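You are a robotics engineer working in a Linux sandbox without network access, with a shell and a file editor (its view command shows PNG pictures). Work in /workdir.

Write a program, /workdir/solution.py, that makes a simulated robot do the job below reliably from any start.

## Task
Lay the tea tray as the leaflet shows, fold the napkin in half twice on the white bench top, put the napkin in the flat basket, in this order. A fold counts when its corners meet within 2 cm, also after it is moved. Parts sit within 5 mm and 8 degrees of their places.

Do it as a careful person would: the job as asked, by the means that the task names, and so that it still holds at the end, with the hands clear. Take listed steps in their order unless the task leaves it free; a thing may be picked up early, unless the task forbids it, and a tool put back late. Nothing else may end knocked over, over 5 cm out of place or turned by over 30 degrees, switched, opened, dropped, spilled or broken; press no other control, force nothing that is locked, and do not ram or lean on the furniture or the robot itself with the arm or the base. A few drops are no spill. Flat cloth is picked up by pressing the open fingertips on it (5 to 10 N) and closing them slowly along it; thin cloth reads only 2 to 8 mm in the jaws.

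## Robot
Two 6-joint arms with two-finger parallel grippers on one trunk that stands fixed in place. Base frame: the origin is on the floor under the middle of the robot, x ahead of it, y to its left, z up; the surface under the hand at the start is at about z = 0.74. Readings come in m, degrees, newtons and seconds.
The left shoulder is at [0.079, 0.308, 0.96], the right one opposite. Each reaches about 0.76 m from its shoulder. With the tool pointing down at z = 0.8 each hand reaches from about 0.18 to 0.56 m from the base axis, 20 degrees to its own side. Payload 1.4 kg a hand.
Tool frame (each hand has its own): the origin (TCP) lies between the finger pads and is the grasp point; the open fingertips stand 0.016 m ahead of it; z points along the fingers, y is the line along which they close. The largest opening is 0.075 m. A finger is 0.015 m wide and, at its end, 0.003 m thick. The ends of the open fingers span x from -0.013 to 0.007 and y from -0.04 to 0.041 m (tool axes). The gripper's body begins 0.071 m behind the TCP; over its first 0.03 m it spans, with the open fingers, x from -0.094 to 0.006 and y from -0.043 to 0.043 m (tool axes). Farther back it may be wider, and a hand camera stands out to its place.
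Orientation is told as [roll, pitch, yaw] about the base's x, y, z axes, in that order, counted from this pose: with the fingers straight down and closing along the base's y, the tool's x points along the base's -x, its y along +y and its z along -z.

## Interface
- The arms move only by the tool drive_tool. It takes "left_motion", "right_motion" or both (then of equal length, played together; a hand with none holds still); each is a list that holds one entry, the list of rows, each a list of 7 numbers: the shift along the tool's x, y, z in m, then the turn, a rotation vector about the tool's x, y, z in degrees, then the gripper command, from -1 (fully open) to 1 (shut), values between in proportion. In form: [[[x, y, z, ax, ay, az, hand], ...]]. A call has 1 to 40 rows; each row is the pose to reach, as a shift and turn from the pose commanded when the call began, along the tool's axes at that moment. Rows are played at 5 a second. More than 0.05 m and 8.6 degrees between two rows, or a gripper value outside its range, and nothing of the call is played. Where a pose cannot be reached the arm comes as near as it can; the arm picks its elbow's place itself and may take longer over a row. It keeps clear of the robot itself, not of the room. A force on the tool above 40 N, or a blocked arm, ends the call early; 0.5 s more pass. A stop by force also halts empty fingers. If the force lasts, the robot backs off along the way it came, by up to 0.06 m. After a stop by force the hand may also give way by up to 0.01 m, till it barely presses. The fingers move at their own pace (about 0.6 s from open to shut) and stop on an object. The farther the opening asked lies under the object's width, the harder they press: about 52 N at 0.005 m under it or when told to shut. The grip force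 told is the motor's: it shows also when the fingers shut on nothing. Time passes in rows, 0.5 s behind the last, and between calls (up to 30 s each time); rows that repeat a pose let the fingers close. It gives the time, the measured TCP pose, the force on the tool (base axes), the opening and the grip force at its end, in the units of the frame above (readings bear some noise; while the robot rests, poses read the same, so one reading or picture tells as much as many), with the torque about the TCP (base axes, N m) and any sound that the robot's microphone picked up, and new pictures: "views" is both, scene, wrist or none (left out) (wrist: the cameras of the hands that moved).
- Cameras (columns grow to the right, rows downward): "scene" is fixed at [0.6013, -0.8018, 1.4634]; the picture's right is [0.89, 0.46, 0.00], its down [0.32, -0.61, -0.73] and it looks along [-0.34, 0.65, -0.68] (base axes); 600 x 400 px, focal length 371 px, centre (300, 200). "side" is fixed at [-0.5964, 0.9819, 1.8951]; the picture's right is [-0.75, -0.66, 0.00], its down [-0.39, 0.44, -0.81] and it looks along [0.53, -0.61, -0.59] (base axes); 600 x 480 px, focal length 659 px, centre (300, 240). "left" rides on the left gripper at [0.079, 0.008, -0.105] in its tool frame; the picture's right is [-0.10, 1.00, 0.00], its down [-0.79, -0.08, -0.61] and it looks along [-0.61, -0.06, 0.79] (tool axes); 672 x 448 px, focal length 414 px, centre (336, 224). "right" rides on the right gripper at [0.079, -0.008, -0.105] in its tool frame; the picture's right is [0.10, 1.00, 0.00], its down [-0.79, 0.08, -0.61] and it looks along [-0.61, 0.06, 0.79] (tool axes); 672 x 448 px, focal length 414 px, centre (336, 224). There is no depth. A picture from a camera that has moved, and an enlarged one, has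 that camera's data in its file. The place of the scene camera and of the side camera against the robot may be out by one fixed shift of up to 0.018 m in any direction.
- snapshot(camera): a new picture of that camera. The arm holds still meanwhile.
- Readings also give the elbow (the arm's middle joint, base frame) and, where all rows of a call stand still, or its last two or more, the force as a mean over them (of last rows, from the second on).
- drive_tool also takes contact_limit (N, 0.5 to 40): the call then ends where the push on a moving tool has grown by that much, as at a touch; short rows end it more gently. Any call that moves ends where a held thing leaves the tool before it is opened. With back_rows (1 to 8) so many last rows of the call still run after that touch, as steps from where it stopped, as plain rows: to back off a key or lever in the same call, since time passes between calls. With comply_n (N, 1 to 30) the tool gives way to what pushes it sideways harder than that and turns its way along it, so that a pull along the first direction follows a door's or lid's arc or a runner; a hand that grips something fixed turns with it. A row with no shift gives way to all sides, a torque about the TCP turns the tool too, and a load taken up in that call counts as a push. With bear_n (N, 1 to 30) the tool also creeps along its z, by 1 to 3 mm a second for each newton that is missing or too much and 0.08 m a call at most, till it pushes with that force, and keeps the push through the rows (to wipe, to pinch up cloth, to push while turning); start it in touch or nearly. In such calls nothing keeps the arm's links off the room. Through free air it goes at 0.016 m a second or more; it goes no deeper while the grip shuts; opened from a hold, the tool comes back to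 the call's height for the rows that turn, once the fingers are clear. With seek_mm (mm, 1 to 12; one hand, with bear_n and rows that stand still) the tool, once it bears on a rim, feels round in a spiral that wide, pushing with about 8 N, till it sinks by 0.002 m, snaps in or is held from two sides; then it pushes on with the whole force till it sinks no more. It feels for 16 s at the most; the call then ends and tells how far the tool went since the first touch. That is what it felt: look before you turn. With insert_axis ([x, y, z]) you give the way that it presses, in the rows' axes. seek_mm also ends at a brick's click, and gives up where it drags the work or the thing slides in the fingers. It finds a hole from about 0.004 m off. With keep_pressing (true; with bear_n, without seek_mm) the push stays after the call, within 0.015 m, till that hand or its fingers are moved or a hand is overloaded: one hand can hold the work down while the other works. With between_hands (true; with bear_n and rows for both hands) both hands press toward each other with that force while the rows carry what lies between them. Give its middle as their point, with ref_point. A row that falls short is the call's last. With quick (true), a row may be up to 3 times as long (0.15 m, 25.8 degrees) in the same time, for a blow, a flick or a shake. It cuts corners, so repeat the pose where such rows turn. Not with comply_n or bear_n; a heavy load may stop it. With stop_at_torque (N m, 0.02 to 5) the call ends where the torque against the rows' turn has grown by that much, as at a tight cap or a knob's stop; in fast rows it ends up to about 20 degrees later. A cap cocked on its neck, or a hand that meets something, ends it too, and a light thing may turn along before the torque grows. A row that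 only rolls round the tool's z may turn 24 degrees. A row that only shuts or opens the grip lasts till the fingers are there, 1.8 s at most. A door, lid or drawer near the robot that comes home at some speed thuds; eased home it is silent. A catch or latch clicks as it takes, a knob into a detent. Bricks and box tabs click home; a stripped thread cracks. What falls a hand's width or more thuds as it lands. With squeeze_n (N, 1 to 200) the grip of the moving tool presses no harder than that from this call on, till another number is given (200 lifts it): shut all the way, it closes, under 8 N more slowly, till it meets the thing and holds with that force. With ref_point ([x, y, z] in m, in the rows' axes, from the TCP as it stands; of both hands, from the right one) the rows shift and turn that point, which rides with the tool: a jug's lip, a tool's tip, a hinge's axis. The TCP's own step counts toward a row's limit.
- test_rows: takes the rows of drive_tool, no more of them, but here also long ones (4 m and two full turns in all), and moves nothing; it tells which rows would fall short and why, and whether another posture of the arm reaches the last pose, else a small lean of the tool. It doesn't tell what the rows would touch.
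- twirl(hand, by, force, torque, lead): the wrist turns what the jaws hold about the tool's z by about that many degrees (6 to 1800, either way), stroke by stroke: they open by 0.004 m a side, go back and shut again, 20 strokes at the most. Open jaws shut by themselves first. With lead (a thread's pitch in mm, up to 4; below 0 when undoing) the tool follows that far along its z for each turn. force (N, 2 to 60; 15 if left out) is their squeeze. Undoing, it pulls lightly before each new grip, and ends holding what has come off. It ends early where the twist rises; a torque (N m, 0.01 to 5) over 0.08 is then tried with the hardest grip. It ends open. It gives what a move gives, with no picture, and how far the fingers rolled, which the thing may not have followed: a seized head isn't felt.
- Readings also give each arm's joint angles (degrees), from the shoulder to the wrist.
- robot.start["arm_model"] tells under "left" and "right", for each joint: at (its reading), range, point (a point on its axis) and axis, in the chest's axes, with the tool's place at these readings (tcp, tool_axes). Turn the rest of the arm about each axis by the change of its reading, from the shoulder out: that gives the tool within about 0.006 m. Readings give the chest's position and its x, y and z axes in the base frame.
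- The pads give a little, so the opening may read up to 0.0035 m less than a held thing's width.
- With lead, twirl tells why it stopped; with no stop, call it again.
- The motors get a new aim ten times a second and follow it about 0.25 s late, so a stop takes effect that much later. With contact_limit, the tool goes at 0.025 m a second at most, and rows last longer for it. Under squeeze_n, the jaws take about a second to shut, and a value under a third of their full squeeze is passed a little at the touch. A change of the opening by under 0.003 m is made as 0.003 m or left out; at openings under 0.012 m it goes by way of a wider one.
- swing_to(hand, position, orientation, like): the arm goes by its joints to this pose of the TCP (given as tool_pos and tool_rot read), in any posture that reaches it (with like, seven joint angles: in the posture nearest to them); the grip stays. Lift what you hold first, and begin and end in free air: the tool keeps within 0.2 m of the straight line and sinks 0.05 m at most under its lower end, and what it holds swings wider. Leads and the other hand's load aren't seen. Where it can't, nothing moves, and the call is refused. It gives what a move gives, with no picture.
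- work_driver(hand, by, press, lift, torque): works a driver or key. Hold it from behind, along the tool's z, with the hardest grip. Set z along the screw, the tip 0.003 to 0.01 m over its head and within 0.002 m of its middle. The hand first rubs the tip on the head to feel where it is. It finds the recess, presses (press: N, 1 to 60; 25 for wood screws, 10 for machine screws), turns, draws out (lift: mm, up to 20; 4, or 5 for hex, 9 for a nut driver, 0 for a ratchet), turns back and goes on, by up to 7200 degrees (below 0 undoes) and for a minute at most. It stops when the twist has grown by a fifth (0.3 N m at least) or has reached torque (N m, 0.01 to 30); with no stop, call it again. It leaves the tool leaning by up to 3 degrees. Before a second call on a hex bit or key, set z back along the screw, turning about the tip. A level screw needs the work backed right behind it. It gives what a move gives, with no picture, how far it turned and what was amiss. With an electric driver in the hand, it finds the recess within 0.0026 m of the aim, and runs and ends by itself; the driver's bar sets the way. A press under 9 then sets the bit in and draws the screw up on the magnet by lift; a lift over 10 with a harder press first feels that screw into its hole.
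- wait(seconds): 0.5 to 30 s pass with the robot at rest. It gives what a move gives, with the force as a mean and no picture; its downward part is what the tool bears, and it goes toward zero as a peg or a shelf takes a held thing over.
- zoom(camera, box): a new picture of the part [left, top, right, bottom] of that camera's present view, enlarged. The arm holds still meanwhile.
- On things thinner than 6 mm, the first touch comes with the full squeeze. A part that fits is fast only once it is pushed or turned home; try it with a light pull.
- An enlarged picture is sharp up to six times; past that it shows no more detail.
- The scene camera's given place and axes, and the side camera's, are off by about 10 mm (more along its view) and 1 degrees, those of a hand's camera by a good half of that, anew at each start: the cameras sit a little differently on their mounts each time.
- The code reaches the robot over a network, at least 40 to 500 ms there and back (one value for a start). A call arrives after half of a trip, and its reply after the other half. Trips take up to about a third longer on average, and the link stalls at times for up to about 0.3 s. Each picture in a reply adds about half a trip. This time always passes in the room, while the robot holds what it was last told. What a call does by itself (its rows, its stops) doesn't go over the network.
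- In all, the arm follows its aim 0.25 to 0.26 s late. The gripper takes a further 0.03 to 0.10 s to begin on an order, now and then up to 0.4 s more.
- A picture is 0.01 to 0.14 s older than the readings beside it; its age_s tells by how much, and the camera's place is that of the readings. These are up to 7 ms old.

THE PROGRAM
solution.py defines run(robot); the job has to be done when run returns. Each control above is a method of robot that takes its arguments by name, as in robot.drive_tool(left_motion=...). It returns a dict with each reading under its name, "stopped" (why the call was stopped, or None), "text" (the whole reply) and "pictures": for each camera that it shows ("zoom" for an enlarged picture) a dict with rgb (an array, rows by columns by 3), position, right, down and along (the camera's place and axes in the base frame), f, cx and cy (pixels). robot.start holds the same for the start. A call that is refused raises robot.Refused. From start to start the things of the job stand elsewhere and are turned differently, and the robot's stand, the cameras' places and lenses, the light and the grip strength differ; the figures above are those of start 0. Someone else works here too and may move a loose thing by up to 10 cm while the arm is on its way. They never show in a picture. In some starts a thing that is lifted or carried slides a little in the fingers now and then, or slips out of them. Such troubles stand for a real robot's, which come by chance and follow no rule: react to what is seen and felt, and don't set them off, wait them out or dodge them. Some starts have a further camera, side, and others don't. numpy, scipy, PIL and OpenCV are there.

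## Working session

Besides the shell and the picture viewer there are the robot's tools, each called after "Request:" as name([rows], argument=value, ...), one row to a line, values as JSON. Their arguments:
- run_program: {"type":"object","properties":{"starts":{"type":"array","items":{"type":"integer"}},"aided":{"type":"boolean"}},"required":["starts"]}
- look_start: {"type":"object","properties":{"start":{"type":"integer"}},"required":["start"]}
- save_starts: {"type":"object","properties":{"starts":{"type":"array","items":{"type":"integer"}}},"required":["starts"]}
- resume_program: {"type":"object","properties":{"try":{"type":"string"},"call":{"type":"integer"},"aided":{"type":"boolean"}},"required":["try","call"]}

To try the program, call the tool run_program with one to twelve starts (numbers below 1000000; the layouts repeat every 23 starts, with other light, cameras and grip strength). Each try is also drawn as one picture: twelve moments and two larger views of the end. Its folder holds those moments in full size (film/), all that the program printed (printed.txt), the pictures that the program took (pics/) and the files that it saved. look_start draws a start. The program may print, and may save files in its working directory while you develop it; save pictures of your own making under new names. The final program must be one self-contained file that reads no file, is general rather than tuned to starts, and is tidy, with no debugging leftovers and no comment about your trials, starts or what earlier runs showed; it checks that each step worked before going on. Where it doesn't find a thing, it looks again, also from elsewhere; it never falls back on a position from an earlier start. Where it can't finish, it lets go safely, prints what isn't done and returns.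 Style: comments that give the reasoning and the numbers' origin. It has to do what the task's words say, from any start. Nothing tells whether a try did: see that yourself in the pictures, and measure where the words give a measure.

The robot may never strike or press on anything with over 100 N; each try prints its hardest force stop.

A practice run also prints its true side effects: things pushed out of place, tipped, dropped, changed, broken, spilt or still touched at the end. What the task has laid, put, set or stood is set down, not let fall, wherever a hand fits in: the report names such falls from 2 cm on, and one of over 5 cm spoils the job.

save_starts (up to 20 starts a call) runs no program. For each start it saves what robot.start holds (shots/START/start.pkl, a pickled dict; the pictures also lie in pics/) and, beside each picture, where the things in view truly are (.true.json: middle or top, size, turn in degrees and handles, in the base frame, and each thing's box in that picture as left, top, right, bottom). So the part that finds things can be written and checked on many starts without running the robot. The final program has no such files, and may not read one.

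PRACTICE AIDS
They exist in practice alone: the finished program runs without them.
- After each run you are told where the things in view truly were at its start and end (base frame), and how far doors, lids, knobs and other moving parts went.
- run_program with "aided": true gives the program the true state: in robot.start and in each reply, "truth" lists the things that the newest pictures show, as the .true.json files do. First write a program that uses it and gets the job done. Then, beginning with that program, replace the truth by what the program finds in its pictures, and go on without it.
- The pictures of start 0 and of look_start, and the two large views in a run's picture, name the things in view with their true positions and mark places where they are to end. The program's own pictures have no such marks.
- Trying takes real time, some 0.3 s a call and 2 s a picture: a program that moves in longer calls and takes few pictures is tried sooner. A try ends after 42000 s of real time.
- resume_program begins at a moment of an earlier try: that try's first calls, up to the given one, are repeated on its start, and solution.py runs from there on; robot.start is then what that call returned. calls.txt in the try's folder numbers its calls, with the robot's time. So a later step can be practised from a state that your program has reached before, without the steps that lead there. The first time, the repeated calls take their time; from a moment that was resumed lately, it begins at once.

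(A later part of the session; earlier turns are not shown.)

```bash
cd /workdir && cat src/85_folds.py src/90_run.py
```

```text
# ---------------------------------------------------------------- folding the napkin
#
# The napkin is 304 mm square and limp. A flap that is turned over springs back and drags its layers apart,
# so both folds are draped: the cloth is lifted till it hangs and is then laid down in the wanted shape.
# The tables give fingertip places in mm in a Sheet, and way, lean, tilt and spin in degrees.

def crowding(room, us, vs, sheet):
    """What it costs that a rectangle of the bench is near other things; as a last resort the cloth may brush a rim."""
    points = sheet.at(*np.moveaxis(grid_over(*np.transpose([us, vs]), 10).reshape(-1, 2, 1), 1, 0))
    gaps = [(abs(thing.local(points)[:, :2]) - half).max(axis=1) for thing, half in ((room.tray, TRAY_HALF), (room.basket, BASKET_HALF))]
    gaps += [np.linalg.norm((points - part.place)[:, :2], axis=1) - part.kind.shape.radius for part in room.parts]
    gap = np.min(gaps + [room.leaflet.distance(points)])
    return strain(max(gap, 0.008), 0.035, 0.008) + 1000 * max(0, 0.008 - gap) if gap > -0.01 else np.inf


def best_sheet(ys, price, planners):
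    """The sheet that is cheapest with its price and its plans, each made by planner(sheet, limit).

    Every second place and turn is tried first, and then those round the best, or all if none will do.
    """
    xs, ways = np.arange(0.26, 0.43, 0.02), rad(np.arange(0, 41, 8))
    best, best_index, least = None, None, np.inf
    for index in sorted(map(np.array, product(*(range(len(values)) for values in (xs, ys, ways)))), key=lambda index: (index % 2 == 0).any()):
        if best and (index % 2 == 0).any() and abs(index - best_index).max() > 1:
            continue
        sheet = min((Sheet(np.array([xs[index[0]], ys[index[1]] + nudge, BENCH]), ways[index[2]]) for nudge in (0, -0.007, 0.007)), key=price)
        cost = price(sheet)
        for planner in planners:
            cost += planner(sheet, least - cost).cost if cost < least else 0
        if cost < least:
            best, best_index, least = sheet, index, cost
    if not best:
        raise Trouble('there is no room on the bench to fold the napkin in')
    trace('SHEET', best.origin, round(np.degrees(best.way)), round(least, 1))
    return best


# First fold: both hands pinch the centre line, so that the halves hang down equally, and draw it toward the
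# robot till the napkin lies behind it as a strip. Rows: v from the strip's crease, z, lean.
# The hems, 140 mm below the pinch, first graze the bench and so come to trail; a slack lay would tuck them under.
FIRST_LAY = [(223, 175, 12), (223, 145, 12), (213, 127, 12), (148, 120, 12), (108, 95, 15), (73, 60, 35), (40, 28, 38), (18, 6, 38)]
# With 55 mm between the fingertips the ridge is high enough to be held.
RIDGE_GAP = 0.055


def first_stations(arm, line, half, strip, tilt, spin):
    def station(sheet, u, v, z, lean, leans, *more):
        return Station(sheet.pinch(arm, u - arm.sign * half, v, z, 0, lean, -tilt * np.sign(spin), spin), ((), leans, (), ()), *more)
    in_air = (12, -12, 22, -24)
    return ([station(line, 0, 0, 0, -0.3, (), RIDGE_GAP, lambda pinch: raised([pinch], 0.05)), station(line, 0, 0, 175, 0, in_air)]
            + [station(strip, 152, v, z, lean, in_air if z > 90 else (-12,)) for v, z, lean in FIRST_LAY[:-1]]
            + [station(strip, 152, *FIRST_LAY[-1], (-12,), 0.016, lambda pinch: [pinch.backed(0.05)])])


def plan_first_fold(planner, line, half, strip, limit=np.inf):
    """Each hand keeps one tilt throughout, since a change would twist the crease; it has its camera outside if it can.

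    Tilted fingers press with a corner and may gather too much cloth, so a tilt is dear.
    """
    hands, extra = [], 0.0
    for arm in planner.gauges:
        best, least, price = None, limit - extra, 0.0
        for tilt, side in sorted(product((0, 8, 16, 24, 32), (1, -1)), key=lambda style: style[0] - 10 * style[1]):
            stations, cost = first_stations(arm, line, half, strip, tilt, 90 * side * arm.sign), tilt * (tilt + 24) / 32 + 1 - side
            total = cost + planner.arrange([[station] for station in stations], least - cost).cost
            if total < least:
                best, least, price = stations, total, cost
        if not best:
            return NO_PLAN
        hands, extra = hands + [best], extra + price
    plan = planner.arrange(list(zip(*hands)), limit - extra)
    return plan._replace(cost=plan.cost + extra)


def strip_spot(planner, line, half):
    """Where the strip is best laid: in easy reach for this fold and, unless sliding it comes cheaper, for the next."""
    def pick_or_slide(strip, limit):
        # The cloth may come to lie 15 mm nearer to the trunk than it was meant to.
        return Plan(min(plan_pick(planner, strip.moved(0, -15), min(limit, DEAREST_PICK)).cost, SLIDE_PRICE), None)
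    return best_sheet(line.origin[1] + np.arange(-0.06, 0.22, 0.02), partial(crowding, planner.room, (0, 305), (0, 235)),
                      [pick_or_slide, partial(plan_first_fold, planner, line, half)])


def first_fold(room, attempt):
    """Fold the flat napkin to a strip with its crease toward the robot."""
    cloth, square, planner = room.cloth, room.cloth.squared(0.0), Planner(room)
    left, right = cloth.middle_of_side(-square.u), cloth.middle_of_side(square.u)
    # The pinches sit 22 and 28 mm inside the side hems, and a new attempt tries 4 mm farther in; much more, and the ends flare.
    line, half = Sheet((left + right) / 2, heading(right - left) + np.pi / 2).moved(-3, 0), apart(left, right) * 500 - 25 - 4 * attempt
    probe('flat', line, half)
    strip = strip_spot(planner, line, half)
    stages = plan_first_fold(planner, line, half, strip).stages
    for arm in room.body.arms:
        room.park(arm)
    pinch_shut(room, stages[0], RIDGE_GAP, lean_on(room, stages[0], RIDGE_GAP, 11))
    probe('pinched', line)
    move(room, [raised(stages[0], 0.012)], 0.004)
    move(room, stages[1:4], 0.014)
    move(room, stages[3:4], rows=6)
    check_cloth(stages[3])
    room.napkin = strip.moved(152, 74)
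    move(room, stages[4:-1])
    move(room, stages[-1:], 0.008)
    probe('laid', strip)
    let_go(room, stages[-1])


# Second fold, taking up: the right hand grips the crease at the strip's left end and lifts it, turning so
# that the end of the strip stands on edge like a fin. The left hand can then grip the fin's free corner,
# both its layers, by their faces.
CREASE_GAP, FIN_GAP = 0.04, 0.064
FIN_LIFT = [(28, 20, 45, 10, 35, -8, -65), (50, 43, 80, 25, 45, -5, -35), (68, 58, 96, 45, 45, 0, 0)]
# Where the fin's free corner hangs, and where the corner is to be in the left hand (tool axes, from the fingertips).
FIN_CORNER, BITE = (6, 157, 32), np.array([-0.031, 0.0, -0.012])
# Each hand's row while the strip hangs from both: v, z over the table's, way, lean, tilt, spin; and its leeway.
HANGING = {'left': ((122, 0, -90, 25, 0, -100), ((), (-10, 10, 20, 30), (12, 24), (-15,))),
           'right': ((18, -8, 5, 55, 0, 0), ((15, -15), (-10, 10), (), ()))}
HANG_HEIGHT = 305
# These grips are delicate and leave the arms little leeway; where they cost too much, the strip is slid elsewhere first.
DEAREST_PICK, SLIDE_PRICE = 9, 16


def hanging(room, sheet, u, z, twist=0):
    """Stations that hold the strip's end level. `twist` turns the right hand toward the way that the strip is drawn."""
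    stations = []
    for arm in room.body.arms:
        (v, higher, way, lean, tilt, spin), leeway = HANGING[arm.side]
        stations.append(Station(sheet.pinch(arm, u, v, z + higher, way, lean, tilt, spin + twist * (arm.sign < 0)), leeway))
    return stations


def fin_company(pinch):
    """The two pinches from which the left hand looks at the corner, and the one from which it goes in."""
    return [pinch.backed(0.085).shifted(side * pinch.axes[:, 1]) for side in (-0.03, 0.03)] + [pinch.backed(0.04)]


def plan_pick(planner, strip, limit=np.inf):
    left, right = planner.gauges
    crease = Station(strip.pinch(right, 19, 14, 1, 0, 20, -10, -90), ((10, -10, -20), (8, -6), (), ()),
                     CREASE_GAP, partial(crease_company, CREASE_GAP))
    lifts = [Station(strip.pinch(right, *row), ((-15,), (10,), (), ())) for row in FIN_LIFT]
    corner = strip.pinch(left, *FIN_CORNER, -90, 35, 0, -130)
    grip = Station(corner.shifted(-corner.axes @ BITE), ((20,), (10, -10), (), ()), FIN_GAP, fin_company)
    rise = [Station(strip.pinch(left, 37, 128, 72, -90, 30, 0, -120), ((), (10, 20), (12, 24), ())),
            Station(strip.pinch(right, 45, 25, 110, 25, 50, 0, 0), ((-15,), (-10,), (), ()))]
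    return planner.arrange([[crease], [lifts[0]], [lifts[1]], [grip, lifts[2]], rise, hanging(planner.room, strip, 40, 200),
                            hanging(planner.room, strip, 20, HANG_HEIGHT)], limit)


def plan_slide(planner, strip, goal, limit=np.inf):
    """Both shut hands lean on the strip's centre line, pointing away from their shoulders, and go with it."""
    def station(sheet, arm, u):
        way = np.degrees(arm.bearing(strip.at(u, 74))[0] - strip.way)
        return Station(sheet.pinch(arm, u, 74, 0, way, 15, 0, 0), ((20, -20, 40, -40), (-10, 10, 20), (), ()),
                       company=lambda pinch: raised([pinch], 0.05))
    return planner.arrange([[station(sheet, arm, u) for arm, u in zip(planner.gauges, (55, 245))]
                            for sheet in (strip, strip.halfway(goal), goal)], limit)


def slide_strip(room, strip):
    """Slide the strip to where its end is easy to take. Pressed by two fingertips, both layers go along."""
    planner = Planner(room)

    def price(goal):
        return 20 * apart(goal.origin, strip.origin) + sum(crowding(room, (0, 305), (0, 150), sheet) for sheet in (goal, strip.halfway(goal)))
    # It may end a centimetre short of its goal, or beyond it.
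    picks = [lambda goal, limit, by=by: plan_pick(planner, goal.moved(by, by), limit) for by in (-7, 7)]
    goal = best_sheet(room.basket.place[1] + np.arange(0.22, 0.46, 0.02), price, picks + [partial(plan_slide, planner, strip)])
    stages = plan_slide(planner, strip, goal).stages
    for arm in room.body.arms:
        room.park(arm)
    pushes = lean_on(room, stages[0], 0.0, 7)
    room.napkin = goal.moved(152, 74)
    move(room, stages[1:] + stages[-1:], 0.008, pushes=pushes)
    probe('slid', goal)
    unpress(room, stages[-1], pushes)
    move(room, [raised(stages[-1], 0.05)], 0.008)
    room.park(room.body.left)


def handy_strip(room):
    """The frame of the strip, once it lies where its end can be taken."""
    strip = room.cloth.near_left(room.napkin.way)
    if not plan_pick(Planner(room), strip, DEAREST_PICK).stages:
        probe('slide', strip)
        slide_strip(room, strip)
        find_napkin(room, FOLDED_EDGE)
    return room.cloth.near_left(room.napkin.way)


def take_corner(room, strip, grip, fin):
    """Grip the fin's free corner with the left hand, which first looks at it from two sides."""
    views, looks = [], fin_company(grip)[:2]
    hover(room, looks[0], FIN_GAP)
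    for look in looks:
        move(room, [[look]])
        room.body.settle([grip.arm], 0.002, 1)
        views.append(room.body.look(grip.arm))
    expected = strip.at(*FIN_CORNER)
    corner = raised_corner(room, views, expected, expected - fin.tips)
    corner = probe('corner', strip, corner, 2)
    if np.linalg.norm(corner - expected) > 0.045:
        raise Trouble('the end of the strip has not come up')
    grip = grip.shifted(corner - grip.tips - grip.axes @ BITE)
    if room.gauge(grip.arm, alone=True, touching=True)(grip.reached(grip.arm.goal), FIN_GAP) < -0.004:
        raise Trouble('there is no room for the left hand at the corner')
    move(room, [[grip.backed(0.04)], [grip]], 0.008)
    room.body.settle([grip.arm], 0.0015, 2)
    change_jaws(room, [grip], 0.012)
    shut(room, [grip])
    try:
        check_cloth([grip], 0.0014)
    except Trouble:
        change_jaws(room, [grip], FIN_GAP)
        move(room, [[grip.backed(0.085)]], 0.008)
        raise


def take_end(room, strip, attempt):
    """Take the strip by its left end with both hands and lift it till it hangs free."""
    left, right = room.body.arms
    stages = plan_pick(Planner(room), strip).stages
    if not stages:
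        raise Trouble('the hands do not reach the end of the strip')
    room.park(left)
    take_crease(room, deeper(stages[0][0], attempt), CREASE_GAP, run_up=attempt % 2)
    grip, fin = stages[3]
    move(room, stages[1:3] + [[fin]])
    room.body.settle([right], 0.002, 2)
    probe('fin', strip)
    try:
        take_corner(room, strip, grip, fin)
    except Trouble:
        # The end goes back the way it came, so that the strip lies flat for another attempt.
        room.park(left)
        move(room, [stages[2], stages[1], raised(stages[0], 0.006)], 0.008)
        let_go(room, [right.pinch])
        raise
    move(room, stages[4:], 0.014)
    check_cloth(stages[-1])
    probe('hang', strip)


# Second fold, laying: rows (u, z, twist) in a Sheet that has the strip's free end at u = 0. The end grazes the
# bench, is dragged till its layers lie straight, and half of the strip is paid out behind it.
SECOND_LAY = [(-90, HANG_HEIGHT, 0), (-80, 280, 12), (-52, 260, 24), (20, 242, 36), (78, 222, 40), (118, 198, 40), (135, 165, 36),
              (146, 144, 32)]
# Then the held end goes back over the laid half, the jaws turning to lie flat: the left hand's row, the right one's.
FOLD_BACK = [((114, 122, 130, -86, 32, 0, -97), (114, 17, 127, 0, 55, 0, 0)),
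             ((72, 122, 92, -82, 42, 0, -94), (76, 17, 93, 0, 52, 0, -38)),
             ((40, 122, 51, -77, 50, 0, -91), (45, 17, 56, 0, 48, 0, -68)),
             ((19, 122, 20, -75, 55, 0, -90), (24, 17, 28, 0, 45, 0, -85))]
BACK_LEEWAY = ((15, -15), (10, -10), (12, 24), ()), ((15,), (-10, -20), (), (20,))
LOWER_CORNER = (0, 138)


def plan_lay(planner, spot, limit=np.inf):
    stages = [hanging(planner.room, spot, *row) for row in SECOND_LAY]
    stages += [[Station(spot.pinch(arm, *row), leeway) for arm, row, leeway in zip(planner.gauges, rows, BACK_LEEWAY)]
               for rows in FOLD_BACK]
    stages[-1][0] = stages[-1][0]._replace(gap=0.016, company=lambda pinch: [pinch.shifted(-0.012 * UP), pinch.backed(0.05)])
    stages[-1][1] = stages[-1][1]._replace(gap=0.02, company=lambda pinch: [pinch.shifted(-0.035 * spot.v)])
    return planner.arrange(stages, limit)


def lay_spot(room):
    """Where the second fold is best made: in easy reach, and so that the packet can be drawn into the basket."""
    planner = Planner(room)
    return best_sheet(room.basket.place[1] + np.arange(0.22, 0.46, 0.02),
                      lambda sheet: crowding(room, (-70, 185), (-15, 170), sheet) + detour(room, sheet),
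                      [partial(plan_stow, planner), partial(plan_lay, planner)])


def second_fold(room, attempt):
    """Fold the strip to a packet that has its crease on the right, toward the basket."""
    left, right = room.body.arms
    was_moved(room, room.basket)
    strip, spot = handy_strip(room), lay_spot(room)
    probe('strip', strip)
    stages = plan_lay(Planner(room), spot).stages
    take_end(room, strip, attempt)
    room.napkin = spot.moved(76, 64)
    move(room, stages[:1], 0.012)
    move(room, stages[:1], rows=5)
    probe('over', spot)
    move(room, stages[1:6])
    probe('drawn', spot)
    move(room, stages[6:-4])
    probe('apex', spot)
    # Halfway back the left hand's camera sees the lower corner, and the rest of the way is aimed at that.
    move(room, stages[-4:-2], 0.01)
    lower = expected = spot.at(*LOWER_CORNER)
    for _ in range(3):
        lower, sure = flat_corner(room, room.body.look(left), lower, spot.v - spot.u)
        if sure:
            break
        move(room, [[pinch.shifted(lower - expected) for pinch in stages[-3]]], 0.008)
    # The corner that shows is that of the longer of two layers; the aim is halfway between theirs.
    lower = lower + 0.0035 * spot.u
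    lower = probe('lower', spot, lower, 0)
    # The upper corner creeps outward once it is let go.
    lower = lower + 0.002 * spot.u - 0.008 * spot.v
    move(room, [[pinch.shifted(lower - expected) for pinch in stage] for stage in stages[-3:] + stages[-1:]], 0.008)
    probe('down', spot)
    change_jaws(room, [right.pinch.opened(0.016)], 0.02)
    move(room, [[right.pinch.shifted(0.006 * UP - 0.035 * spot.v)]], 0.008)
    last = left.pinch._replace(tips=at_height(lower - left.pinch.axes @ BITE, BENCH + 0.009))
    move(room, [[last]] * 2, 0.006)
    probe('low', spot)
    let_go(room, [last])
    move(room, [raised([left.pinch], 0.03)])


# ---------------------------------------------------------------- into the basket
#
# Hung from one pinch the packet would fall open. So it is drawn along the bench by its crease, which keeps
# the layers trailing in line, and over the basket's rim.

# The grip is near the closed corner, where it drags no layer over another: mm in from the crease and from the near side.
BITE_DEPTH, BITE_ALONG, PIN_GAP = 16, 40, 0.07
# Held off its middle, the packet trails square to the basket when it is drawn this many degrees aslant.
SLANT = 26
# Rows (u, v, z, lean) in the lane. The crease's drooping ends must clear the rim, and the hand keeps
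# advancing as it comes down, so that the layers stay taut.
INTO_BASKET = [(0, 205, 62, 40), (0, 144, 66, 40), (0, 64, 54, 35), (0, 18, 42, 30), (0, 4, 26, 24), (0, 0, 11, 20)]


def basket_sheet(room):
    """The frame in the basket's middle whose v leads out over its left side."""
    return Sheet(room.basket.place, np.pi / 2 + wrapped(4 * room.basket.yaw) / 4)


def lane(room):
    """The frame where the pinch is to end for the packet to lie in the basket's middle; v leads back along its way."""
    square = basket_sheet(room)
    return Sheet(square.at(BITE_ALONG - 83, BITE_DEPTH - 74), square.way - rad(SLANT))


def detour(room, packet):
    """What it costs that the packet has too short a run to swing into the lane."""
    aside, run, _ = lane(room).local(packet.at(152 - BITE_DEPTH, BITE_ALONG))
    return max(0, abs(aside) - 0.6 * (run - INTO_BASKET[0][1])) / 20


def scoop_company(grip):
    """The wide open hand with its lower fingertip just under the crease, beside it, and above that."""
    under, beside = (grip.opened(FULL_GAP).shifted(-back * flat(grip.way)) for back in (0.01, 0.036))
    return [under, beside, beside.shifted(0.04 * UP)]


def plan_stow(planner, packet, limit=np.inf, crease=152):
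    (left, right), way_in, leeway = planner.gauges, lane(planner.room), ((), (-10, 10), (10, 20, -10, -20), ())
    pin = Station(packet.pinch(left, 40, 72, 0, -90, 30, 0, 0), ((15, -15, 30, -30), (-10, 10), (), ()), PIN_GAP,
                  lambda pinch: raised([pinch], 0.04))
    grip = packet.pinch(right, crease - BITE_DEPTH, BITE_ALONG, 1, 90, 35, 0, 90)
    stages = [[pin, Station(grip, ((), (), (10, -10, -20), ()), FULL_GAP, scoop_company)],
              [Station(grip.shifted(0.008 * packet.u + 0.021 * UP), leeway)]]
    stages += [[Station(way_in.pinch(right, u, v, z, SLANT, lean, 0, 90), leeway)] for u, v, z, lean in INTO_BASKET]
    return planner.arrange(stages, limit)


def take_packet(room, pin, grip):
    """Slide the right hand's lower finger under the crease and shut it, while the left hand holds the layers in place."""
    left, right = room.body.arms
    under, beside, above = scoop_company(grip)
    room.park(right)
    hover(room, pin.shifted(0.04 * UP), PIN_GAP)
    hover(room, above, FULL_GAP)
    check_unmoved(room, right)
    touch_bench(room, beside, beside.tips[2] - grip.tips[2])
    move(room, [raised([beside], 0.005), raised([under], 0.002)], 0.005)
    room.body.settle([right], 0.001, 2)
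    move(room, [raised([pin], 0.016), [pin]], 0.005)
    pushes = press(room, [pin], 7)
    for attempt in range(3):
        bite = deeper(grip, attempt)
        if attempt:
            change_jaws(room, raised(scoop_company(bite)[:1], 0.002), FULL_GAP)
        change_jaws(room, [bite.opened(0.012)], 0.012)
        shut(room, [bite])
        # Under 2.3 mm the jaws hold only the outer layer, which they would draw off the inner one.
        if right.gap > 0.0023:
            break
    unpress(room, [pin], pushes)
    move(room, [raised([pin], 0.04)], 0.008)
    room.park(left)
    check_cloth([grip])


def stow(room, attempt):
    """Draw the packet into the basket."""
    was_moved(room, room.basket)
    packet = room.cloth.near_left(room.napkin.way)
    crease = packet.local(room.cloth.hem(packet.at(100, BITE_ALONG), packet.u))[0]
    probe('packet', packet, crease)
    stages = plan_stow(Planner(room), packet, crease=crease).stages
    if not stages:
        raise Trouble('the hands do not reach the folded napkin')
    pin, grip = stages[0]
    take_packet(room, pin, deeper(grip, attempt))
    probe('gripped', packet)
    move(room, stages[1:2], 0.008)
    move(room, stages[2:3], 0.01)
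    check_cloth(stages[2])
    room.napkin = Sheet(room.basket.place, basket_sheet(room).way - np.pi / 2)
    probe('entry', basket_sheet(room))
    move(room, stages[3:-1])
    move(room, stages[-1:], 0.008)
    probe('in', basket_sheet(room))
    let_go(room, stages[-1], 0.04)
    was_moved(room, room.basket)


# ---------------------------------------------------------------- evening the corners
#
# The top layer has the longest way round the crease and tends to come short of the others. So one fingertip
# holds those by the band that shows, while the other one closes toward it and takes the top layer along.

# In mm: the holding fingertip's place inside the outline, the opening, and the longest stroke that leaves no hump.
TUCK_HOLD, TUCK_GAP, LONGEST_TUCK = 6, 55, 17


def tuck(room, corner, top, floor):
    """Slide the top layer's corner, at (u, v) in the corner's frame, toward that corner."""
    slant = np.clip(np.degrees(np.arctan2(-top[1], top[0])) + 15, 30, 60)
    line, stroke = Sheet(corner.origin, corner.way - rad(slant)), min(np.linalg.norm(top), LONGEST_TUCK)
    station = Station(line.pinch(room.body.right, TUCK_HOLD + TUCK_GAP / 2, 0, floor + 2, 0, 0, 0, 0),
                      ((), (10, -10, 20, -20, 30), (), (180, -180)), TUCK_GAP / 1000, lambda pinch: raised([pinch], 0.05))
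    stages = Planner(room).arrange([[station]]).stages
    if not stages:
        raise Trouble('the hand does not reach the corners of the napkin')
    pushes = lean_on(room, stages[0], station.gap, 8)
    probe('down', corner)
    # The jaws move by 3 mm at the least, and the hand goes half as far, so that the holding fingertip stays put.
    count, end = int(stroke / 3.4), stages[0][0].shifted(-stroke / 2000 * line.u)
    move(room, [[end]], rows=count, gaps={end.arm: station.gap - np.linspace(0, stroke / 1000, count + 1)[1:]}, pushes=pushes)
    move(room, [[end]], rows=2, pushes=pushes)
    probe('low', corner)
    unpress(room, [end], pushes)
    move(room, [raised([end], 0.05)], 0.008)


def even_corners(room, floor):
    """Tuck the top layer till its corner meets those below; gives whether they are seen within the task's 20 mm."""
    short = np.inf
    for tucks in range(5):
        try:
            corner, top = open_corner(room, floor)
            short = np.linalg.norm(top)
            probe('corners', corner, top)
            # Under about 12 mm the holding fingertip finds no band to stand on.
            if short < 12.5 + tucks or tucks == 4:
                break
            tuck(room, corner, top, floor)
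        except Trouble as trouble:
            print(f'Trying again: {trouble}.')
            back_off(room)
            was_moved(room, room.basket)
            find_napkin(room, FOLDED_EDGE)
    return short < 20


# ---------------------------------------------------------------- the job

def work_napkin(room, step, folds, worked):
    """Do a step that starts from so many folds, again if need be, till the napkin's outline shows that it worked."""
    for attempt in range(4):
        if room.cloth.folds != folds:
            raise Trouble('the napkin does not lie in the shape that this step needs')
        try:
            step(room, attempt)
        except Trouble as trouble:
            print(f'Trying again: {trouble}.')
            set_cloth_down(room)
            back_off(room)
        find_napkin(room, FOLDED_EDGE)
        if worked(room.cloth):
            return
    raise Trouble('four attempts did not do it')


def fold_napkin(room):
    find_napkin(room, BENCH + 0.001)
    work_napkin(room, first_fold, 0, lambda cloth: cloth.folds == 1)
    work_napkin(room, second_fold, 1, lambda cloth: cloth.folds == 2)
    even_corners(room, 0)


def put_napkin_away(room):
    # A crease that stands high shows beyond the basket's wall, so a part of the outline may lie outside.
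    work_napkin(room, stow, 2, lambda cloth: np.percentile(abs(room.basket.local(cloth.outline)[:, :2]).max(axis=1), 80) < BASKET_HALF + 0.005)


def check_folds(room):
    if not even_corners(room, 1000 * (BASKET_FLOOR - BENCH)):
        raise Trouble('the corners of the napkin are not seen to meet')


def run(robot):
    room = Room(Body(robot))
    steps = [(survey, 'finding the things'), (lay_tray, 'laying the tea tray'), (fold_napkin, 'folding the napkin twice'),
             (put_napkin_away, 'putting the napkin in the basket'), (check_folds, 'evening the corners of the napkin')]
    try:
        while steps:
            steps[0][0](room)
            del steps[0]
    except Exception as trouble:
        print(f'Giving up: {trouble}.')
    finally:
        print('Not done: ' + ', '.join(name for _, name in steps) + '.' if steps else 'All done.')
        for leave in (set_cloth_down, back_off, *(partial(Room.park, arm=arm) for arm in room.body.arms)):
            with suppress(Exception):
                leave(room)
```

```bash
cd /workdir && cat src/80_napkin.py src/20_arm.py src/25_body.py
```

```text
# ---------------------------------------------------------------- seeing the napkin

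NAPKIN = Kind('napkin', None, [((0.14, 0.8), (-0.1, 0.035))], None)
NAPKIN_SIDE = 0.304
FOLDED_EDGE = BENCH + 0.005  # about how high its edges stand once it is folded
CLOTH_GRID = grid_over([0.13, -0.62], [0.76, 0.42], 0.001)


class Sheet(namedtuple('Sheet', 'origin way')):
    """A frame on the bench, in millimetres and degrees: v runs toward the compass direction `way`, u to its right."""

    @property
    def u(self):
        return flat(self.way - np.pi / 2)

    @property
    def v(self):
        return flat(self.way)

    def at(self, u, v, z=0):
        return at_height(self.origin, BENCH) + (u * self.u + v * self.v + z * UP) / 1000

    def local(self, points):
        return (points - self.at(0, 0)) @ np.c_[self.u, self.v, UP] * 1000

    def moved(self, u, v):
        return Sheet(self.at(u, v), self.way)

    def halfway(self, other):
        return Sheet((self.origin + other.origin) / 2, (self.way + other.way) / 2)

    def pinch(self, arm, u, v, z, way, lean, tilt, spin):
        return Pinch(arm, self.at(u, v, z), self.way + rad(way), *rad([lean, tilt, spin]))


def off_tray(room, points):
    """The tray's wood is reddish too, so it must not count as cloth."""
    return (abs(room.tray.local(points)[..., :2]) > TRAY_HALF + 0.008).any(axis=-1)


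class Cloth:
    """The napkin's outline as seen from above, pieced together from pictures; its edges lie about `level`."""

    def __init__(self, room, views, level):
        red, shown = np.zeros((2, *CLOTH_GRID.shape[:2]))
        for view in (view.without(room.parts) for view in views):
            red += view.from_above(tint_of(view, NAPKIN), CLOTH_GRID, level)
            shown += view.from_above(view.clear, CLOTH_GRID, level)
        red = red / np.maximum(shown, 0.9) * off_tray(room, np.insert(CLOTH_GRID, 2, BENCH, axis=-1))
        # Closing by 15 mm takes out the white stripes.
        mask = cv2.morphologyEx((red > 0.5).astype(np.uint8), cv2.MORPH_CLOSE, np.ones((15, 15)))
        contour = max(cv2.findContours(mask, cv2.RETR_EXTERNAL, cv2.CHAIN_APPROX_NONE)[0], key=len, default=())
        if len(contour) < 120:
            raise Trouble('the napkin is not to be seen')
        columns, rows = contour[:, 0].T
        self.outline = np.insert(CLOTH_GRID[rows, columns], 2, BENCH, axis=1)
        self.sure = cv2.erode((shown > 0.9).astype(np.uint8), np.ones((15, 15)))[rows, columns] > 0
        (x, y), self.size, degrees = cv2.minAreaRect(self.outline[:, :2].astype(np.float32))
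        self.middle, self.way, self.level = np.array([x, y, BENCH]), rad(degrees), level

    @property
    def folds(self):
        """How many of its two sides are halved; None if a side is neither whole nor half, within 3 cm."""
        halved = [side < 0.75 * NAPKIN_SIDE for side in self.size]
        if all(abs(side - NAPKIN_SIDE / (1 + half)) < 0.03 for side, half in zip(self.size, halved)):
            return sum(halved)
        return None

    def farthest(self, direction):
        return self.outline[(self.outline @ direction).argmax()]

    def hem(self, point, outward):
        """Where the line through a point leaves the outline in this direction."""
        near = self.outline[abs((self.outline - point) @ cross(UP, outward)) < 0.007]
        if not len(near):
            raise Trouble('the napkin has an odd shape')
        reach = (near - point) @ outward
        return point + np.median(reach[reach > reach.max() - 0.008]) * outward

    def middle_of_side(self, outward):
        """The point of a side that lies halfway between the two hems that meet it."""
        along = cross(UP, outward)
        ends = [self.hem(self.farthest(outward + way) - 0.018 * outward, way) for way in (along, -along)]
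        return self.hem((ends[0] + ends[1]) / 2, outward)

    def squared(self, way):
        """The frame in the outline's middle that runs along its sides and most nearly this way."""
        return Sheet(self.middle, way + wrapped(4 * (self.way - way)) / 4)

    def near_left(self, way):
        """The frame in the near left corner that runs along the near side, a crease.

        The crease's rounded back shows about 5 mm inside of where a finger meets it.
        """
        rough = self.squared(way)
        quarter = np.ptp(rough.local(self.outline)[:, 0]) / 4
        a, b = (self.hem(rough.at(u, 0), -rough.v) for u in (-1.3 * quarter, 1.3 * quarter))
        sheet = Sheet(a, heading(b - a) + np.pi / 2)
        left = self.hem(sheet.at(0, 35), -sheet.u)
        return Sheet(self.hem(left + 0.02 * sheet.u, -sheet.v), sheet.way).moved(-25, -6)


def outline_near(room, spot, level):
    """Look at the napkin, which lay about this spot, till all of its outline has been seen, or nearly all; else None.

    The two arms' pictures disagree by some millimetres, so the right one, which grips the creases, looks first.
    """
    views, cloth = [], None
    for arm, swing in zip([room.body.right] * 4 + [None] * 3, (0, -35, 35, -60, 0, 60, -30)):
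        views += islice(looks_at(room, spot, [swing], 0, 0.38, arm), 1)
        with suppress(Trouble):
            cloth = Cloth(room, views, level)
            if cloth.sure.mean() > 0.97:
                break
            spot = cloth.outline[~cloth.sure].mean(axis=0)
    return cloth if cloth and cloth.sure.mean() > 0.8 else None


def find_napkin(room, level):
    """Take the napkin's outline: where it should be, or else wherever looks over the whole bench show it."""
    way = room.napkin.way if room.napkin else 0.0
    room.cloth = room.napkin and outline_near(room, room.napkin.origin, level)
    for looks in (OVERVIEW[:4], OVERVIEW[4:]):
        with suppress(Trouble):
            room.cloth = room.cloth or outline_near(room, Cloth(room, looks_everywhere(room, looks), level).middle, level)
    if not room.cloth:
        raise Trouble('the napkin is not to be seen')
    room.napkin = room.cloth.squared(way)
    trace('CLOTH', np.round(room.cloth.size, 3), room.cloth.middle, round(np.degrees(room.napkin.way)), round(room.cloth.sure.mean(), 2))


def check_unmoved(room, arm):
    """What a hand's camera shows of the napkin's outline must lie about where it was taken."""
    now = Cloth(room, [room.body.look(arm)], room.cloth.level)
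    near = now.outline[now.sure & (np.linalg.norm(now.outline - arm.tips(), axis=1) < 0.2)]
    if len(near) > 60 and np.percentile(cKDTree(room.cloth.outline).query(near)[0], 70) > 0.022:
        raise Trouble('the napkin has been moved')


def flat_corner(room, view, near, outward):
    """The corner, pointing `outward`, of cloth that lies flat within 5 cm of a place, and whether it shows in full."""
    cloth = Cloth(room, [view], BENCH + 0.002)
    reach = np.where(np.linalg.norm(cloth.outline - near, axis=1) < 0.05, cloth.outline @ outward, -np.inf)
    if not np.isfinite(reach.max()):
        return near + 0.015 * outward, False
    return cloth.outline[reach.argmax()], cloth.sure[reach.argmax()]


def top_corner(view, corner, height):
    """Where (u, v) the top layer's corner lies in a frame in the packet's open corner, or None.

    Its hems do not show against the layers below, but the end of its first white stripe does, 30 mm from that corner.
    """
    vs, slopes = np.arange(-45, 15), np.arange(-0.36, 0.37, 0.04)
    us = np.arange(22, 64)[:, None, None] + slopes[:, None] * (vs + 30)
    white = ramp(view.colour[..., 2] / view.colour[..., 0], 0.7, 0.9)
    # The stripe is 8 mm wide, with red on both sides.
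    sides, middles = ([sample(white, view.pixels(corner.at(us[..., None] + by, vs[:, None], height))) for by in (-reach, reach)]
                      for reach in (8, 1.5))
    lines = np.minimum(*middles) - np.maximum(*sides)
    scores = lines[..., :25].mean(axis=-1)
    best = np.unravel_index(scores.argmax(), scores.shape)
    end = 15 + (lines[best][15:] < 0.4).argmax()
    return np.array([us[best][end] - 30, vs[end] + 30 * slopes[best[1]]]) if scores[best] > 0.6 else None


def open_corner(room, floor):
    """A frame in the far left corner of the packet, which lies `floor` mm over the bench, and the top layer's corner in it."""
    outward = room.napkin.v - room.napkin.u
    for view in looks_at(room, room.cloth.farthest(outward) - 0.025 * outward, (0, -35, 35), 0, 0.3, room.body.right):
        cloth = Cloth(room, [view], BENCH + (floor + 3) / 1000)
        index = (cloth.outline @ outward).argmax()
        corner = Sheet(cloth.outline[index], room.napkin.way)
        top = top_corner(view, corner, floor + 3)
        if cloth.sure[index] and top is not None:
            return corner, top
    raise Trouble('the corners of the napkin are not to be seen')


def raised_corner(room, views, near, outward):
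    """The corner, pointing `outward`, of cloth that stands in the air near a place, where two sight lines cross."""
    across_rays = []
    for view in views:
        pixels = grid_over([0.5, 0.5], view.size, 1).swapaxes(0, 1)
        red = tint_of(view, NAPKIN) * view.without(room.parts).clear * off_tray(room, view.on_level(pixels, TRAY_RIM))
        expected, beyond = view.pixels(np.array([near, near + 0.01 * outward]))
        pieces = cv2.connectedComponents(((red > 0.5) & (np.linalg.norm(pixels - expected, axis=2) < 90)).astype(np.uint8))[1]
        sizes = np.bincount(pieces.ravel())
        cloth = pixels[(pieces > 0) & (sizes[pieces] > 60)]
        if not len(cloth):
            raise Trouble('the raised corner of the napkin is not to be seen')
        ray = unit(view.rays(cloth[(cloth @ (beyond - expected)).argmax()]))
        across_rays.append(np.eye(3) - np.outer(ray, ray))
    return np.linalg.solve(sum(across_rays), sum(plane @ view.place for plane, view in zip(across_rays, views)))


# ---------------------------------------------------------------- the arms

JOINTS = [0, 1, 3, 4, 5, 6]  # the third of the seven readings is not a joint
FULL_GAP = 0.075
FINGERTIP = 0.016  # ahead of the TCP
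# Nominal place and rotation vector of each hand camera in its tool frame.
MOUNTS = {'left': ([0.0792, 0.0079, -0.1054], [-0.4969, -0.5473, 1.6017]),
          'right': ([0.0794, -0.0078, -0.1045], [-0.5336, -0.4839, 1.4153])}
# How far each joint trails its command when it slides (friction over stiffness).
FRICTION = rad([0.24, 0.65, 0.55, 0.42, 0.40, 0.40])
# The joints' stiffness in N m per radian, from how far the arm gives under a known push.
STIFFNESS = np.array([80.0, 80.0, 80.0, 10.0, 10.0, 10.0])
# How far each joint gives beyond its reading, per metre of lever to the hand's weight.
GIVE = np.array([0.0, 0.02, 0.0, 0.18, 0.2, 0.0])
# The elbow is straight at 14 degrees. Near that the arm can no longer correct its reach, and
# the joints' friction reads as a force large enough to stop it; so it stays well bent if it can.
STRAIGHT_ELBOW, LEAST_ELBOW, EASY_ELBOW = rad([14, 27, 44])


class Arm:
    """Kinematics, calibration and state of one arm.

    Joint angles are always the motors' readings. Poses are true ones: the
    wrist sits some degrees off its readings and the whole arm a few
    centimetres off its place, which `offset` and `shift` make good.
    """

    def __init__(self, start, side):
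        model, chest = start['arm_model'][side], np.array(start['chest position'])
        self.side, self.sign = side, 1 if side == 'left' else -1
        self.model_at = rad(model['at'])[JOINTS]
        self.low, self.high = rad(model['range'])[JOINTS].T + rad([[2.5], [-2.5]])
        self.low[2] = LEAST_ELBOW
        self.points = np.array(model['point'])[JOINTS] + chest
        self.axes = unit(np.array(model['axis'])[JOINTS])
        self.twists = np.zeros((6, 4, 4))
        self.twists[:, :3] = np.dstack([cross(np.eye(3), self.axes[:, None]), cross(self.points, self.axes)])
        self.tcp = np.array(model['tcp']) + chest
        self.tool_axes = squared_up(np.array(model['tool_axes']).T)
        self.offset, self.shift = np.zeros(6), np.zeros(3)
        self.mount, self.mount_axes = np.array(MOUNTS[side][0]), turn(MOUNTS[side][1])
        self.q = self.model_at.copy()
        self.read(start)
        self.jaws = self.gap            # the opening last asked for
        self.goal = self.q.copy()       # where the joints were last meant to go
        self.drag = np.zeros(6)         # the command's lead over that, against friction
        self.sag = np.zeros(6)          # and against load, learnt from the readings
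        self.aim = self.chain(self.q)[:2]
        self.load = self.held = None    # the part in the fingers, and its pose in the tool frame
        self.way_back = None          # the move that would return it
        self.pinch = None               # where it was last sent while at the napkin
        self.white = np.full(3, 150, np.float32)  # the bench as this hand's camera last saw it

    def chain(self, q):
        """Tool place and axes, and each joint's point and axis, of the ideal arm."""
        angles = (q - self.model_at)[:, None, None]
        steps = np.eye(4) + np.sin(angles) * self.twists + (1 - np.cos(angles)) * (self.twists @ self.twists)
        frames = np.array(list(accumulate(steps, np.dot)))
        axes, places = frames[:, :3, :3], frames[:, :3, 3]
        return (axes[5] @ self.tcp + places[5], axes[5] @ self.tool_axes,
                (axes @ self.points[:, :, None])[:, :, 0] + places, (axes @ self.axes[:, :, None])[:, :, 0])

    def unchain(self, place, axes, seed, low, high):
        """Joint angles of the ideal arm for a pose, and how far they miss it."""
        q, miss = np.clip(seed, low, high), np.inf
        for _ in range(40):
            p, r, points, directions = self.chain(q)
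            error = np.concatenate([place - p, 0.2 * turn_of(axes @ r.T)])
            before, miss = miss, np.linalg.norm(error)
            if miss < 3e-5 or abs(before - miss) < 2e-3 * miss:
                break
            jacobian = np.concatenate([cross(directions, p - points).T, 0.2 * directions.T])
            step = np.linalg.solve(jacobian.T @ jacobian + 1e-5 * np.eye(6), jacobian.T @ error)
            q = np.clip(q + step * min(1.0, 0.5 / (abs(step).max() + 1e-9)), low, high)
        return q, miss

    def joints_read_at(self, place, axes):
        """Joint readings behind a pose reading, which is finer than they are."""
        return self.unchain(place, axes, self.q, self.low - 0.08, self.high + 0.08)[0]

    def read(self, reply):
        self.q = rad(reply[self.side + '_joint angles'])[JOINTS]
        axes = Rotation.from_euler('xyz', reply[self.side + '_tool_rot'], degrees=True).as_matrix()
        self.q = self.joints_read_at(np.array(reply[self.side + '_tool_pos']), axes @ FINGERS_DOWN)
        self.gap = reply[self.side + '_finger_gap']
        self.force = np.array(reply[self.side + '_force'])

    def give(self, q):
        place, axes, points, directions = self.chain(q)
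        lever = place - 0.1 * axes[:, 2] - points
        return GIVE * (directions[:, 1] * lever[:, 0] - directions[:, 0] * lever[:, 1])

    def true_chain(self, q):
        place, axes, points, _ = self.chain(q + self.offset + self.give(q + self.offset))
        return place + self.shift, axes, points + self.shift

    def pose(self, q=None):
        return self.true_chain(self.q if q is None else q)[:2]

    def bearing(self, place):
        """Compass direction and distance of a place from the shoulder's upright axis."""
        way = place - self.shift - self.points[0]
        return heading(way), np.hypot(way[0], way[1])

    def elbow(self, q):
        """The elbow's bend: as it reads or, if that is less, as the stretch to the wrist's true place has it."""
        shoulder, elbow, wrist = self.chain(q + self.offset)[2][1:4]
        stretch, upper, fore = np.linalg.norm([wrist + self.shift - shoulder, elbow - shoulder, wrist - elbow], axis=1)
        return min(q[2], STRAIGHT_ELBOW + 2 * np.arccos(min(1.0, stretch / (upper + fore))))

    def solve(self, place, axes, seed=None):
        """Joint readings that put the tool truly at this pose, or None."""
        if seed is None:
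            azimuth = self.bearing(place)[0]
            twist = wrapped(heading(axes[:, 1]) - np.pi / 2 - azimuth)
            seed = np.array([-self.sign * azimuth, 0.6, 1.4, 0.9, np.pi / 2, self.sign * twist])
        q, miss = self.unchain(place - self.shift, axes, seed + self.offset,
                               self.low + self.offset, self.high + self.offset)
        if miss > 3e-4:
            return None
        q = q - self.offset - self.give(q - self.give(q))
        return q if self.elbow(q) > LEAST_ELBOW else None

    def upright(self, axes):
        """The tool axes nearest to these that hold the load upright."""
        top = axes @ self.held[1][:, 2]
        return turn(cross(top, UP) / np.sinc(np.arccos(min(1.0, top[2])) / np.pi)) @ axes

    def tips(self):
        place, axes = self.pose()
        return place + FINGERTIP * axes[:, 2]

    def lead_per_newton(self, q):
        """The command's lead that presses the fingertips straight down.

        A command that merely lies below the bench would also tip the hand, for the joints give unequally.
        """
        place, axes, points, directions = self.chain(q + self.offset)
        return -cross(directions, place + FINGERTIP * axes[:, 2] - points)[:, 2] / STIFFNESS

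    def rows(self, track, gaps, pushes):
        """drive_tool rows for a track of joint angles, led ahead by friction, sag and the push."""
        place, axes = self.aim
        rows = []
        for q, gap, push in zip(track, gaps, pushes):
            self.drag = np.clip(self.drag + 6 * (q - self.goal), -FRICTION, FRICTION)
            self.goal = q
            lead = self.drag + self.sag + push * self.lead_per_newton(q)
            self.aim = self.chain(np.clip(q + lead, self.low - 0.035, self.high + 0.035))[:2]
            rows.append([*(axes.T @ (self.aim[0] - place)), *np.degrees(turn_of(axes.T @ self.aim[1])),
                         np.clip(1 - 2 * gap / FULL_GAP, -1, 1)])
        self.jaws = gaps[-1]
        return [[[float(value) for value in row] for row in rows]]

    def learn_miss(self):
        """Lead the next command by what the last one missed; a joint that must turn back crosses its friction."""
        miss = self.goal - self.q
        back = (miss * self.drag < 0) & (abs(miss) > rad(0.12))
        self.drag[back] = 0.5 * FRICTION[back] * np.sign(miss[back])
        self.sag = np.clip(self.sag + 0.9 * miss, -rad(4), rad(4))


class Body:
    """Moves the arms and takes their pictures."""

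    def __init__(self, robot):
        self.robot = robot
        self.left, self.right = self.arms = Arm(robot.start, 'left'), Arm(robot.start, 'right')

    def other(self, arm):
        return self.right if arm is self.left else self.left

    def take(self, reply):
        for arm in self.arms:
            arm.read(reply)
        return reply

    def play(self, tracks, gaps=None, pushes=None, cloth=False, **options):
        """Play joint tracks ({arm: rows}) of equal length; gaps and pushes give each arm's opening and downward push.

        Limp cloth can set off the robot's slip stop while it is still held, so with `cloth` the move goes on after that.
        It also goes on where the robot, to spare its trunk, stays up to 12 mm short of a row.
        """
        count, first = len(next(iter(tracks.values()))), 0
        plans = {arm: (track, np.broadcast_to((gaps or {}).get(arm, arm.jaws), count),
                       np.broadcast_to((pushes or {}).get(arm, 0.0), count)) for arm, track in tracks.items()}
        while first < count:
            motions = {arm.side + '_motion': arm.rows(*(column[first:first + 40] for column in plan))
                       for arm, plan in plans.items()}
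            try:
                reply = self.take(self.robot.drive_tool(**motions, **options))
            except self.robot.Refused as refusal:
                reply = {'stopped': f'refused: {refusal}', 'text': ''}
            slip = cloth and re.search(r'row (\d+).*left the tool', reply['stopped'] or '')
            short = re.findall(r'(left|right) hand out of reach[^(]*?(\d+) \(.*?short by ([\d.]+) m', reply['text'])
            for side, last_row, _ in short:
                arm = getattr(self, side)
                if int(last_row) == min(40, count - first):
                    arm.aim = arm.chain(arm.q + arm.drag + arm.sag)[:2]
            first += int(slip[1]) if slip else 40
            if slip:
                for arm in tracks:
                    arm.goal, arm.aim = arm.q.copy(), arm.chain(arm.q)[:2]
                first = min(first, count - 1)
            elif reply['stopped'] or reply['text'].count('out of reach') > sum(float(by) <= 0.012 for _, _, by in short):
                trace('STOP', reply['stopped'], short)
                for arm in tracks:
                    self.lose_aim(arm)
                return False
        return True

    @staticmethod
    def lose_aim(arm):
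        """After a stop the robot's command lies about where the arm is."""
        arm.goal, arm.drag, arm.sag = arm.q.copy(), np.zeros(6), np.zeros(6)
        arm.aim = arm.chain(arm.q)[:2]

    def renew_aim(self, arm):
        """In free air, command the present pose outright, so that the command is known again."""
        place, axes = arm.chain(arm.q)[:2]
        angles = Rotation.from_matrix(axes @ FINGERS_DOWN).as_euler('xyz', degrees=True)
        self.lose_aim(arm)
        try:
            self.take(self.robot.swing_to(hand=arm.side, position=place.tolist(), orientation=angles.tolist(),
                                          like=np.insert(np.degrees(arm.q), 2, 0.0).tolist()))
        except self.robot.Refused:
            pass

    def settle(self, arms, within=0.001, tries=4):
        """Nudge the command till the readings are at the goal."""
        for _ in range(tries):
            off = [arm for arm in arms if np.linalg.norm(arm.pose()[0] - arm.pose(arm.goal)[0]) > within]
            if not off:
                break
            for arm in off:
                arm.learn_miss()
            self.play({arm: [arm.goal] for arm in off})

    def look(self, arm):
        picture = self.robot.snapshot(camera=arm.side)['pictures'][arm.side]
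        return View(picture, arm)


def filled(corners, step):
    """Joint postures with more put between them, so that no joint turns by over `step` at once."""
    return [corners[0]] + [q for a, b in zip(corners, corners[1:])
                           for q in np.linspace(a, b, 2 + int(abs(b - a).max() / step))[1:]]


def paced(arm, corners, step, sweep=rad(6.5)):
    """Rows through joint postures, at most `step` metres and `sweep` apart, easing in and out."""
    fine = np.array(filled(corners, 0.1))
    poses = [arm.pose(q) for q in fine]
    lengths = [max(np.linalg.norm(b[0] - a[0]) / step, np.linalg.norm(turn_of(b[1] @ a[1].T)) / sweep, 1e-6)
               for a, b in zip(poses, poses[1:])]
    along = np.r_[0, np.cumsum(lengths)]
    count = int(np.ceil(along[-1] + 1))
    speeds = np.minimum(1, 0.5 * np.minimum(np.arange(1, count + 1), np.arange(count, 0, -1)))
    marks = np.cumsum(speeds) / speeds.sum() * along[-1]
    return np.array([np.interp(marks, along, column) for column in fine.T]).T


def straight(arm, start, place, axes, spacing=0.015):
    """Postures along a straight line from posture `start` to a pose, or None."""
    p, r = arm.pose(start)
    swing = turn_of(axes @ r.T)
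    count = int(max(np.linalg.norm(place - p) / spacing, np.linalg.norm(swing) / 0.12)) + 1
    track = [start]
    for t in np.arange(1, count + 1) / count:
        track.append(arm.solve(p + t * (place - p), turn(t * swing) @ r, track[-1]))
        if track[-1] is None:
            return None
    return track
```

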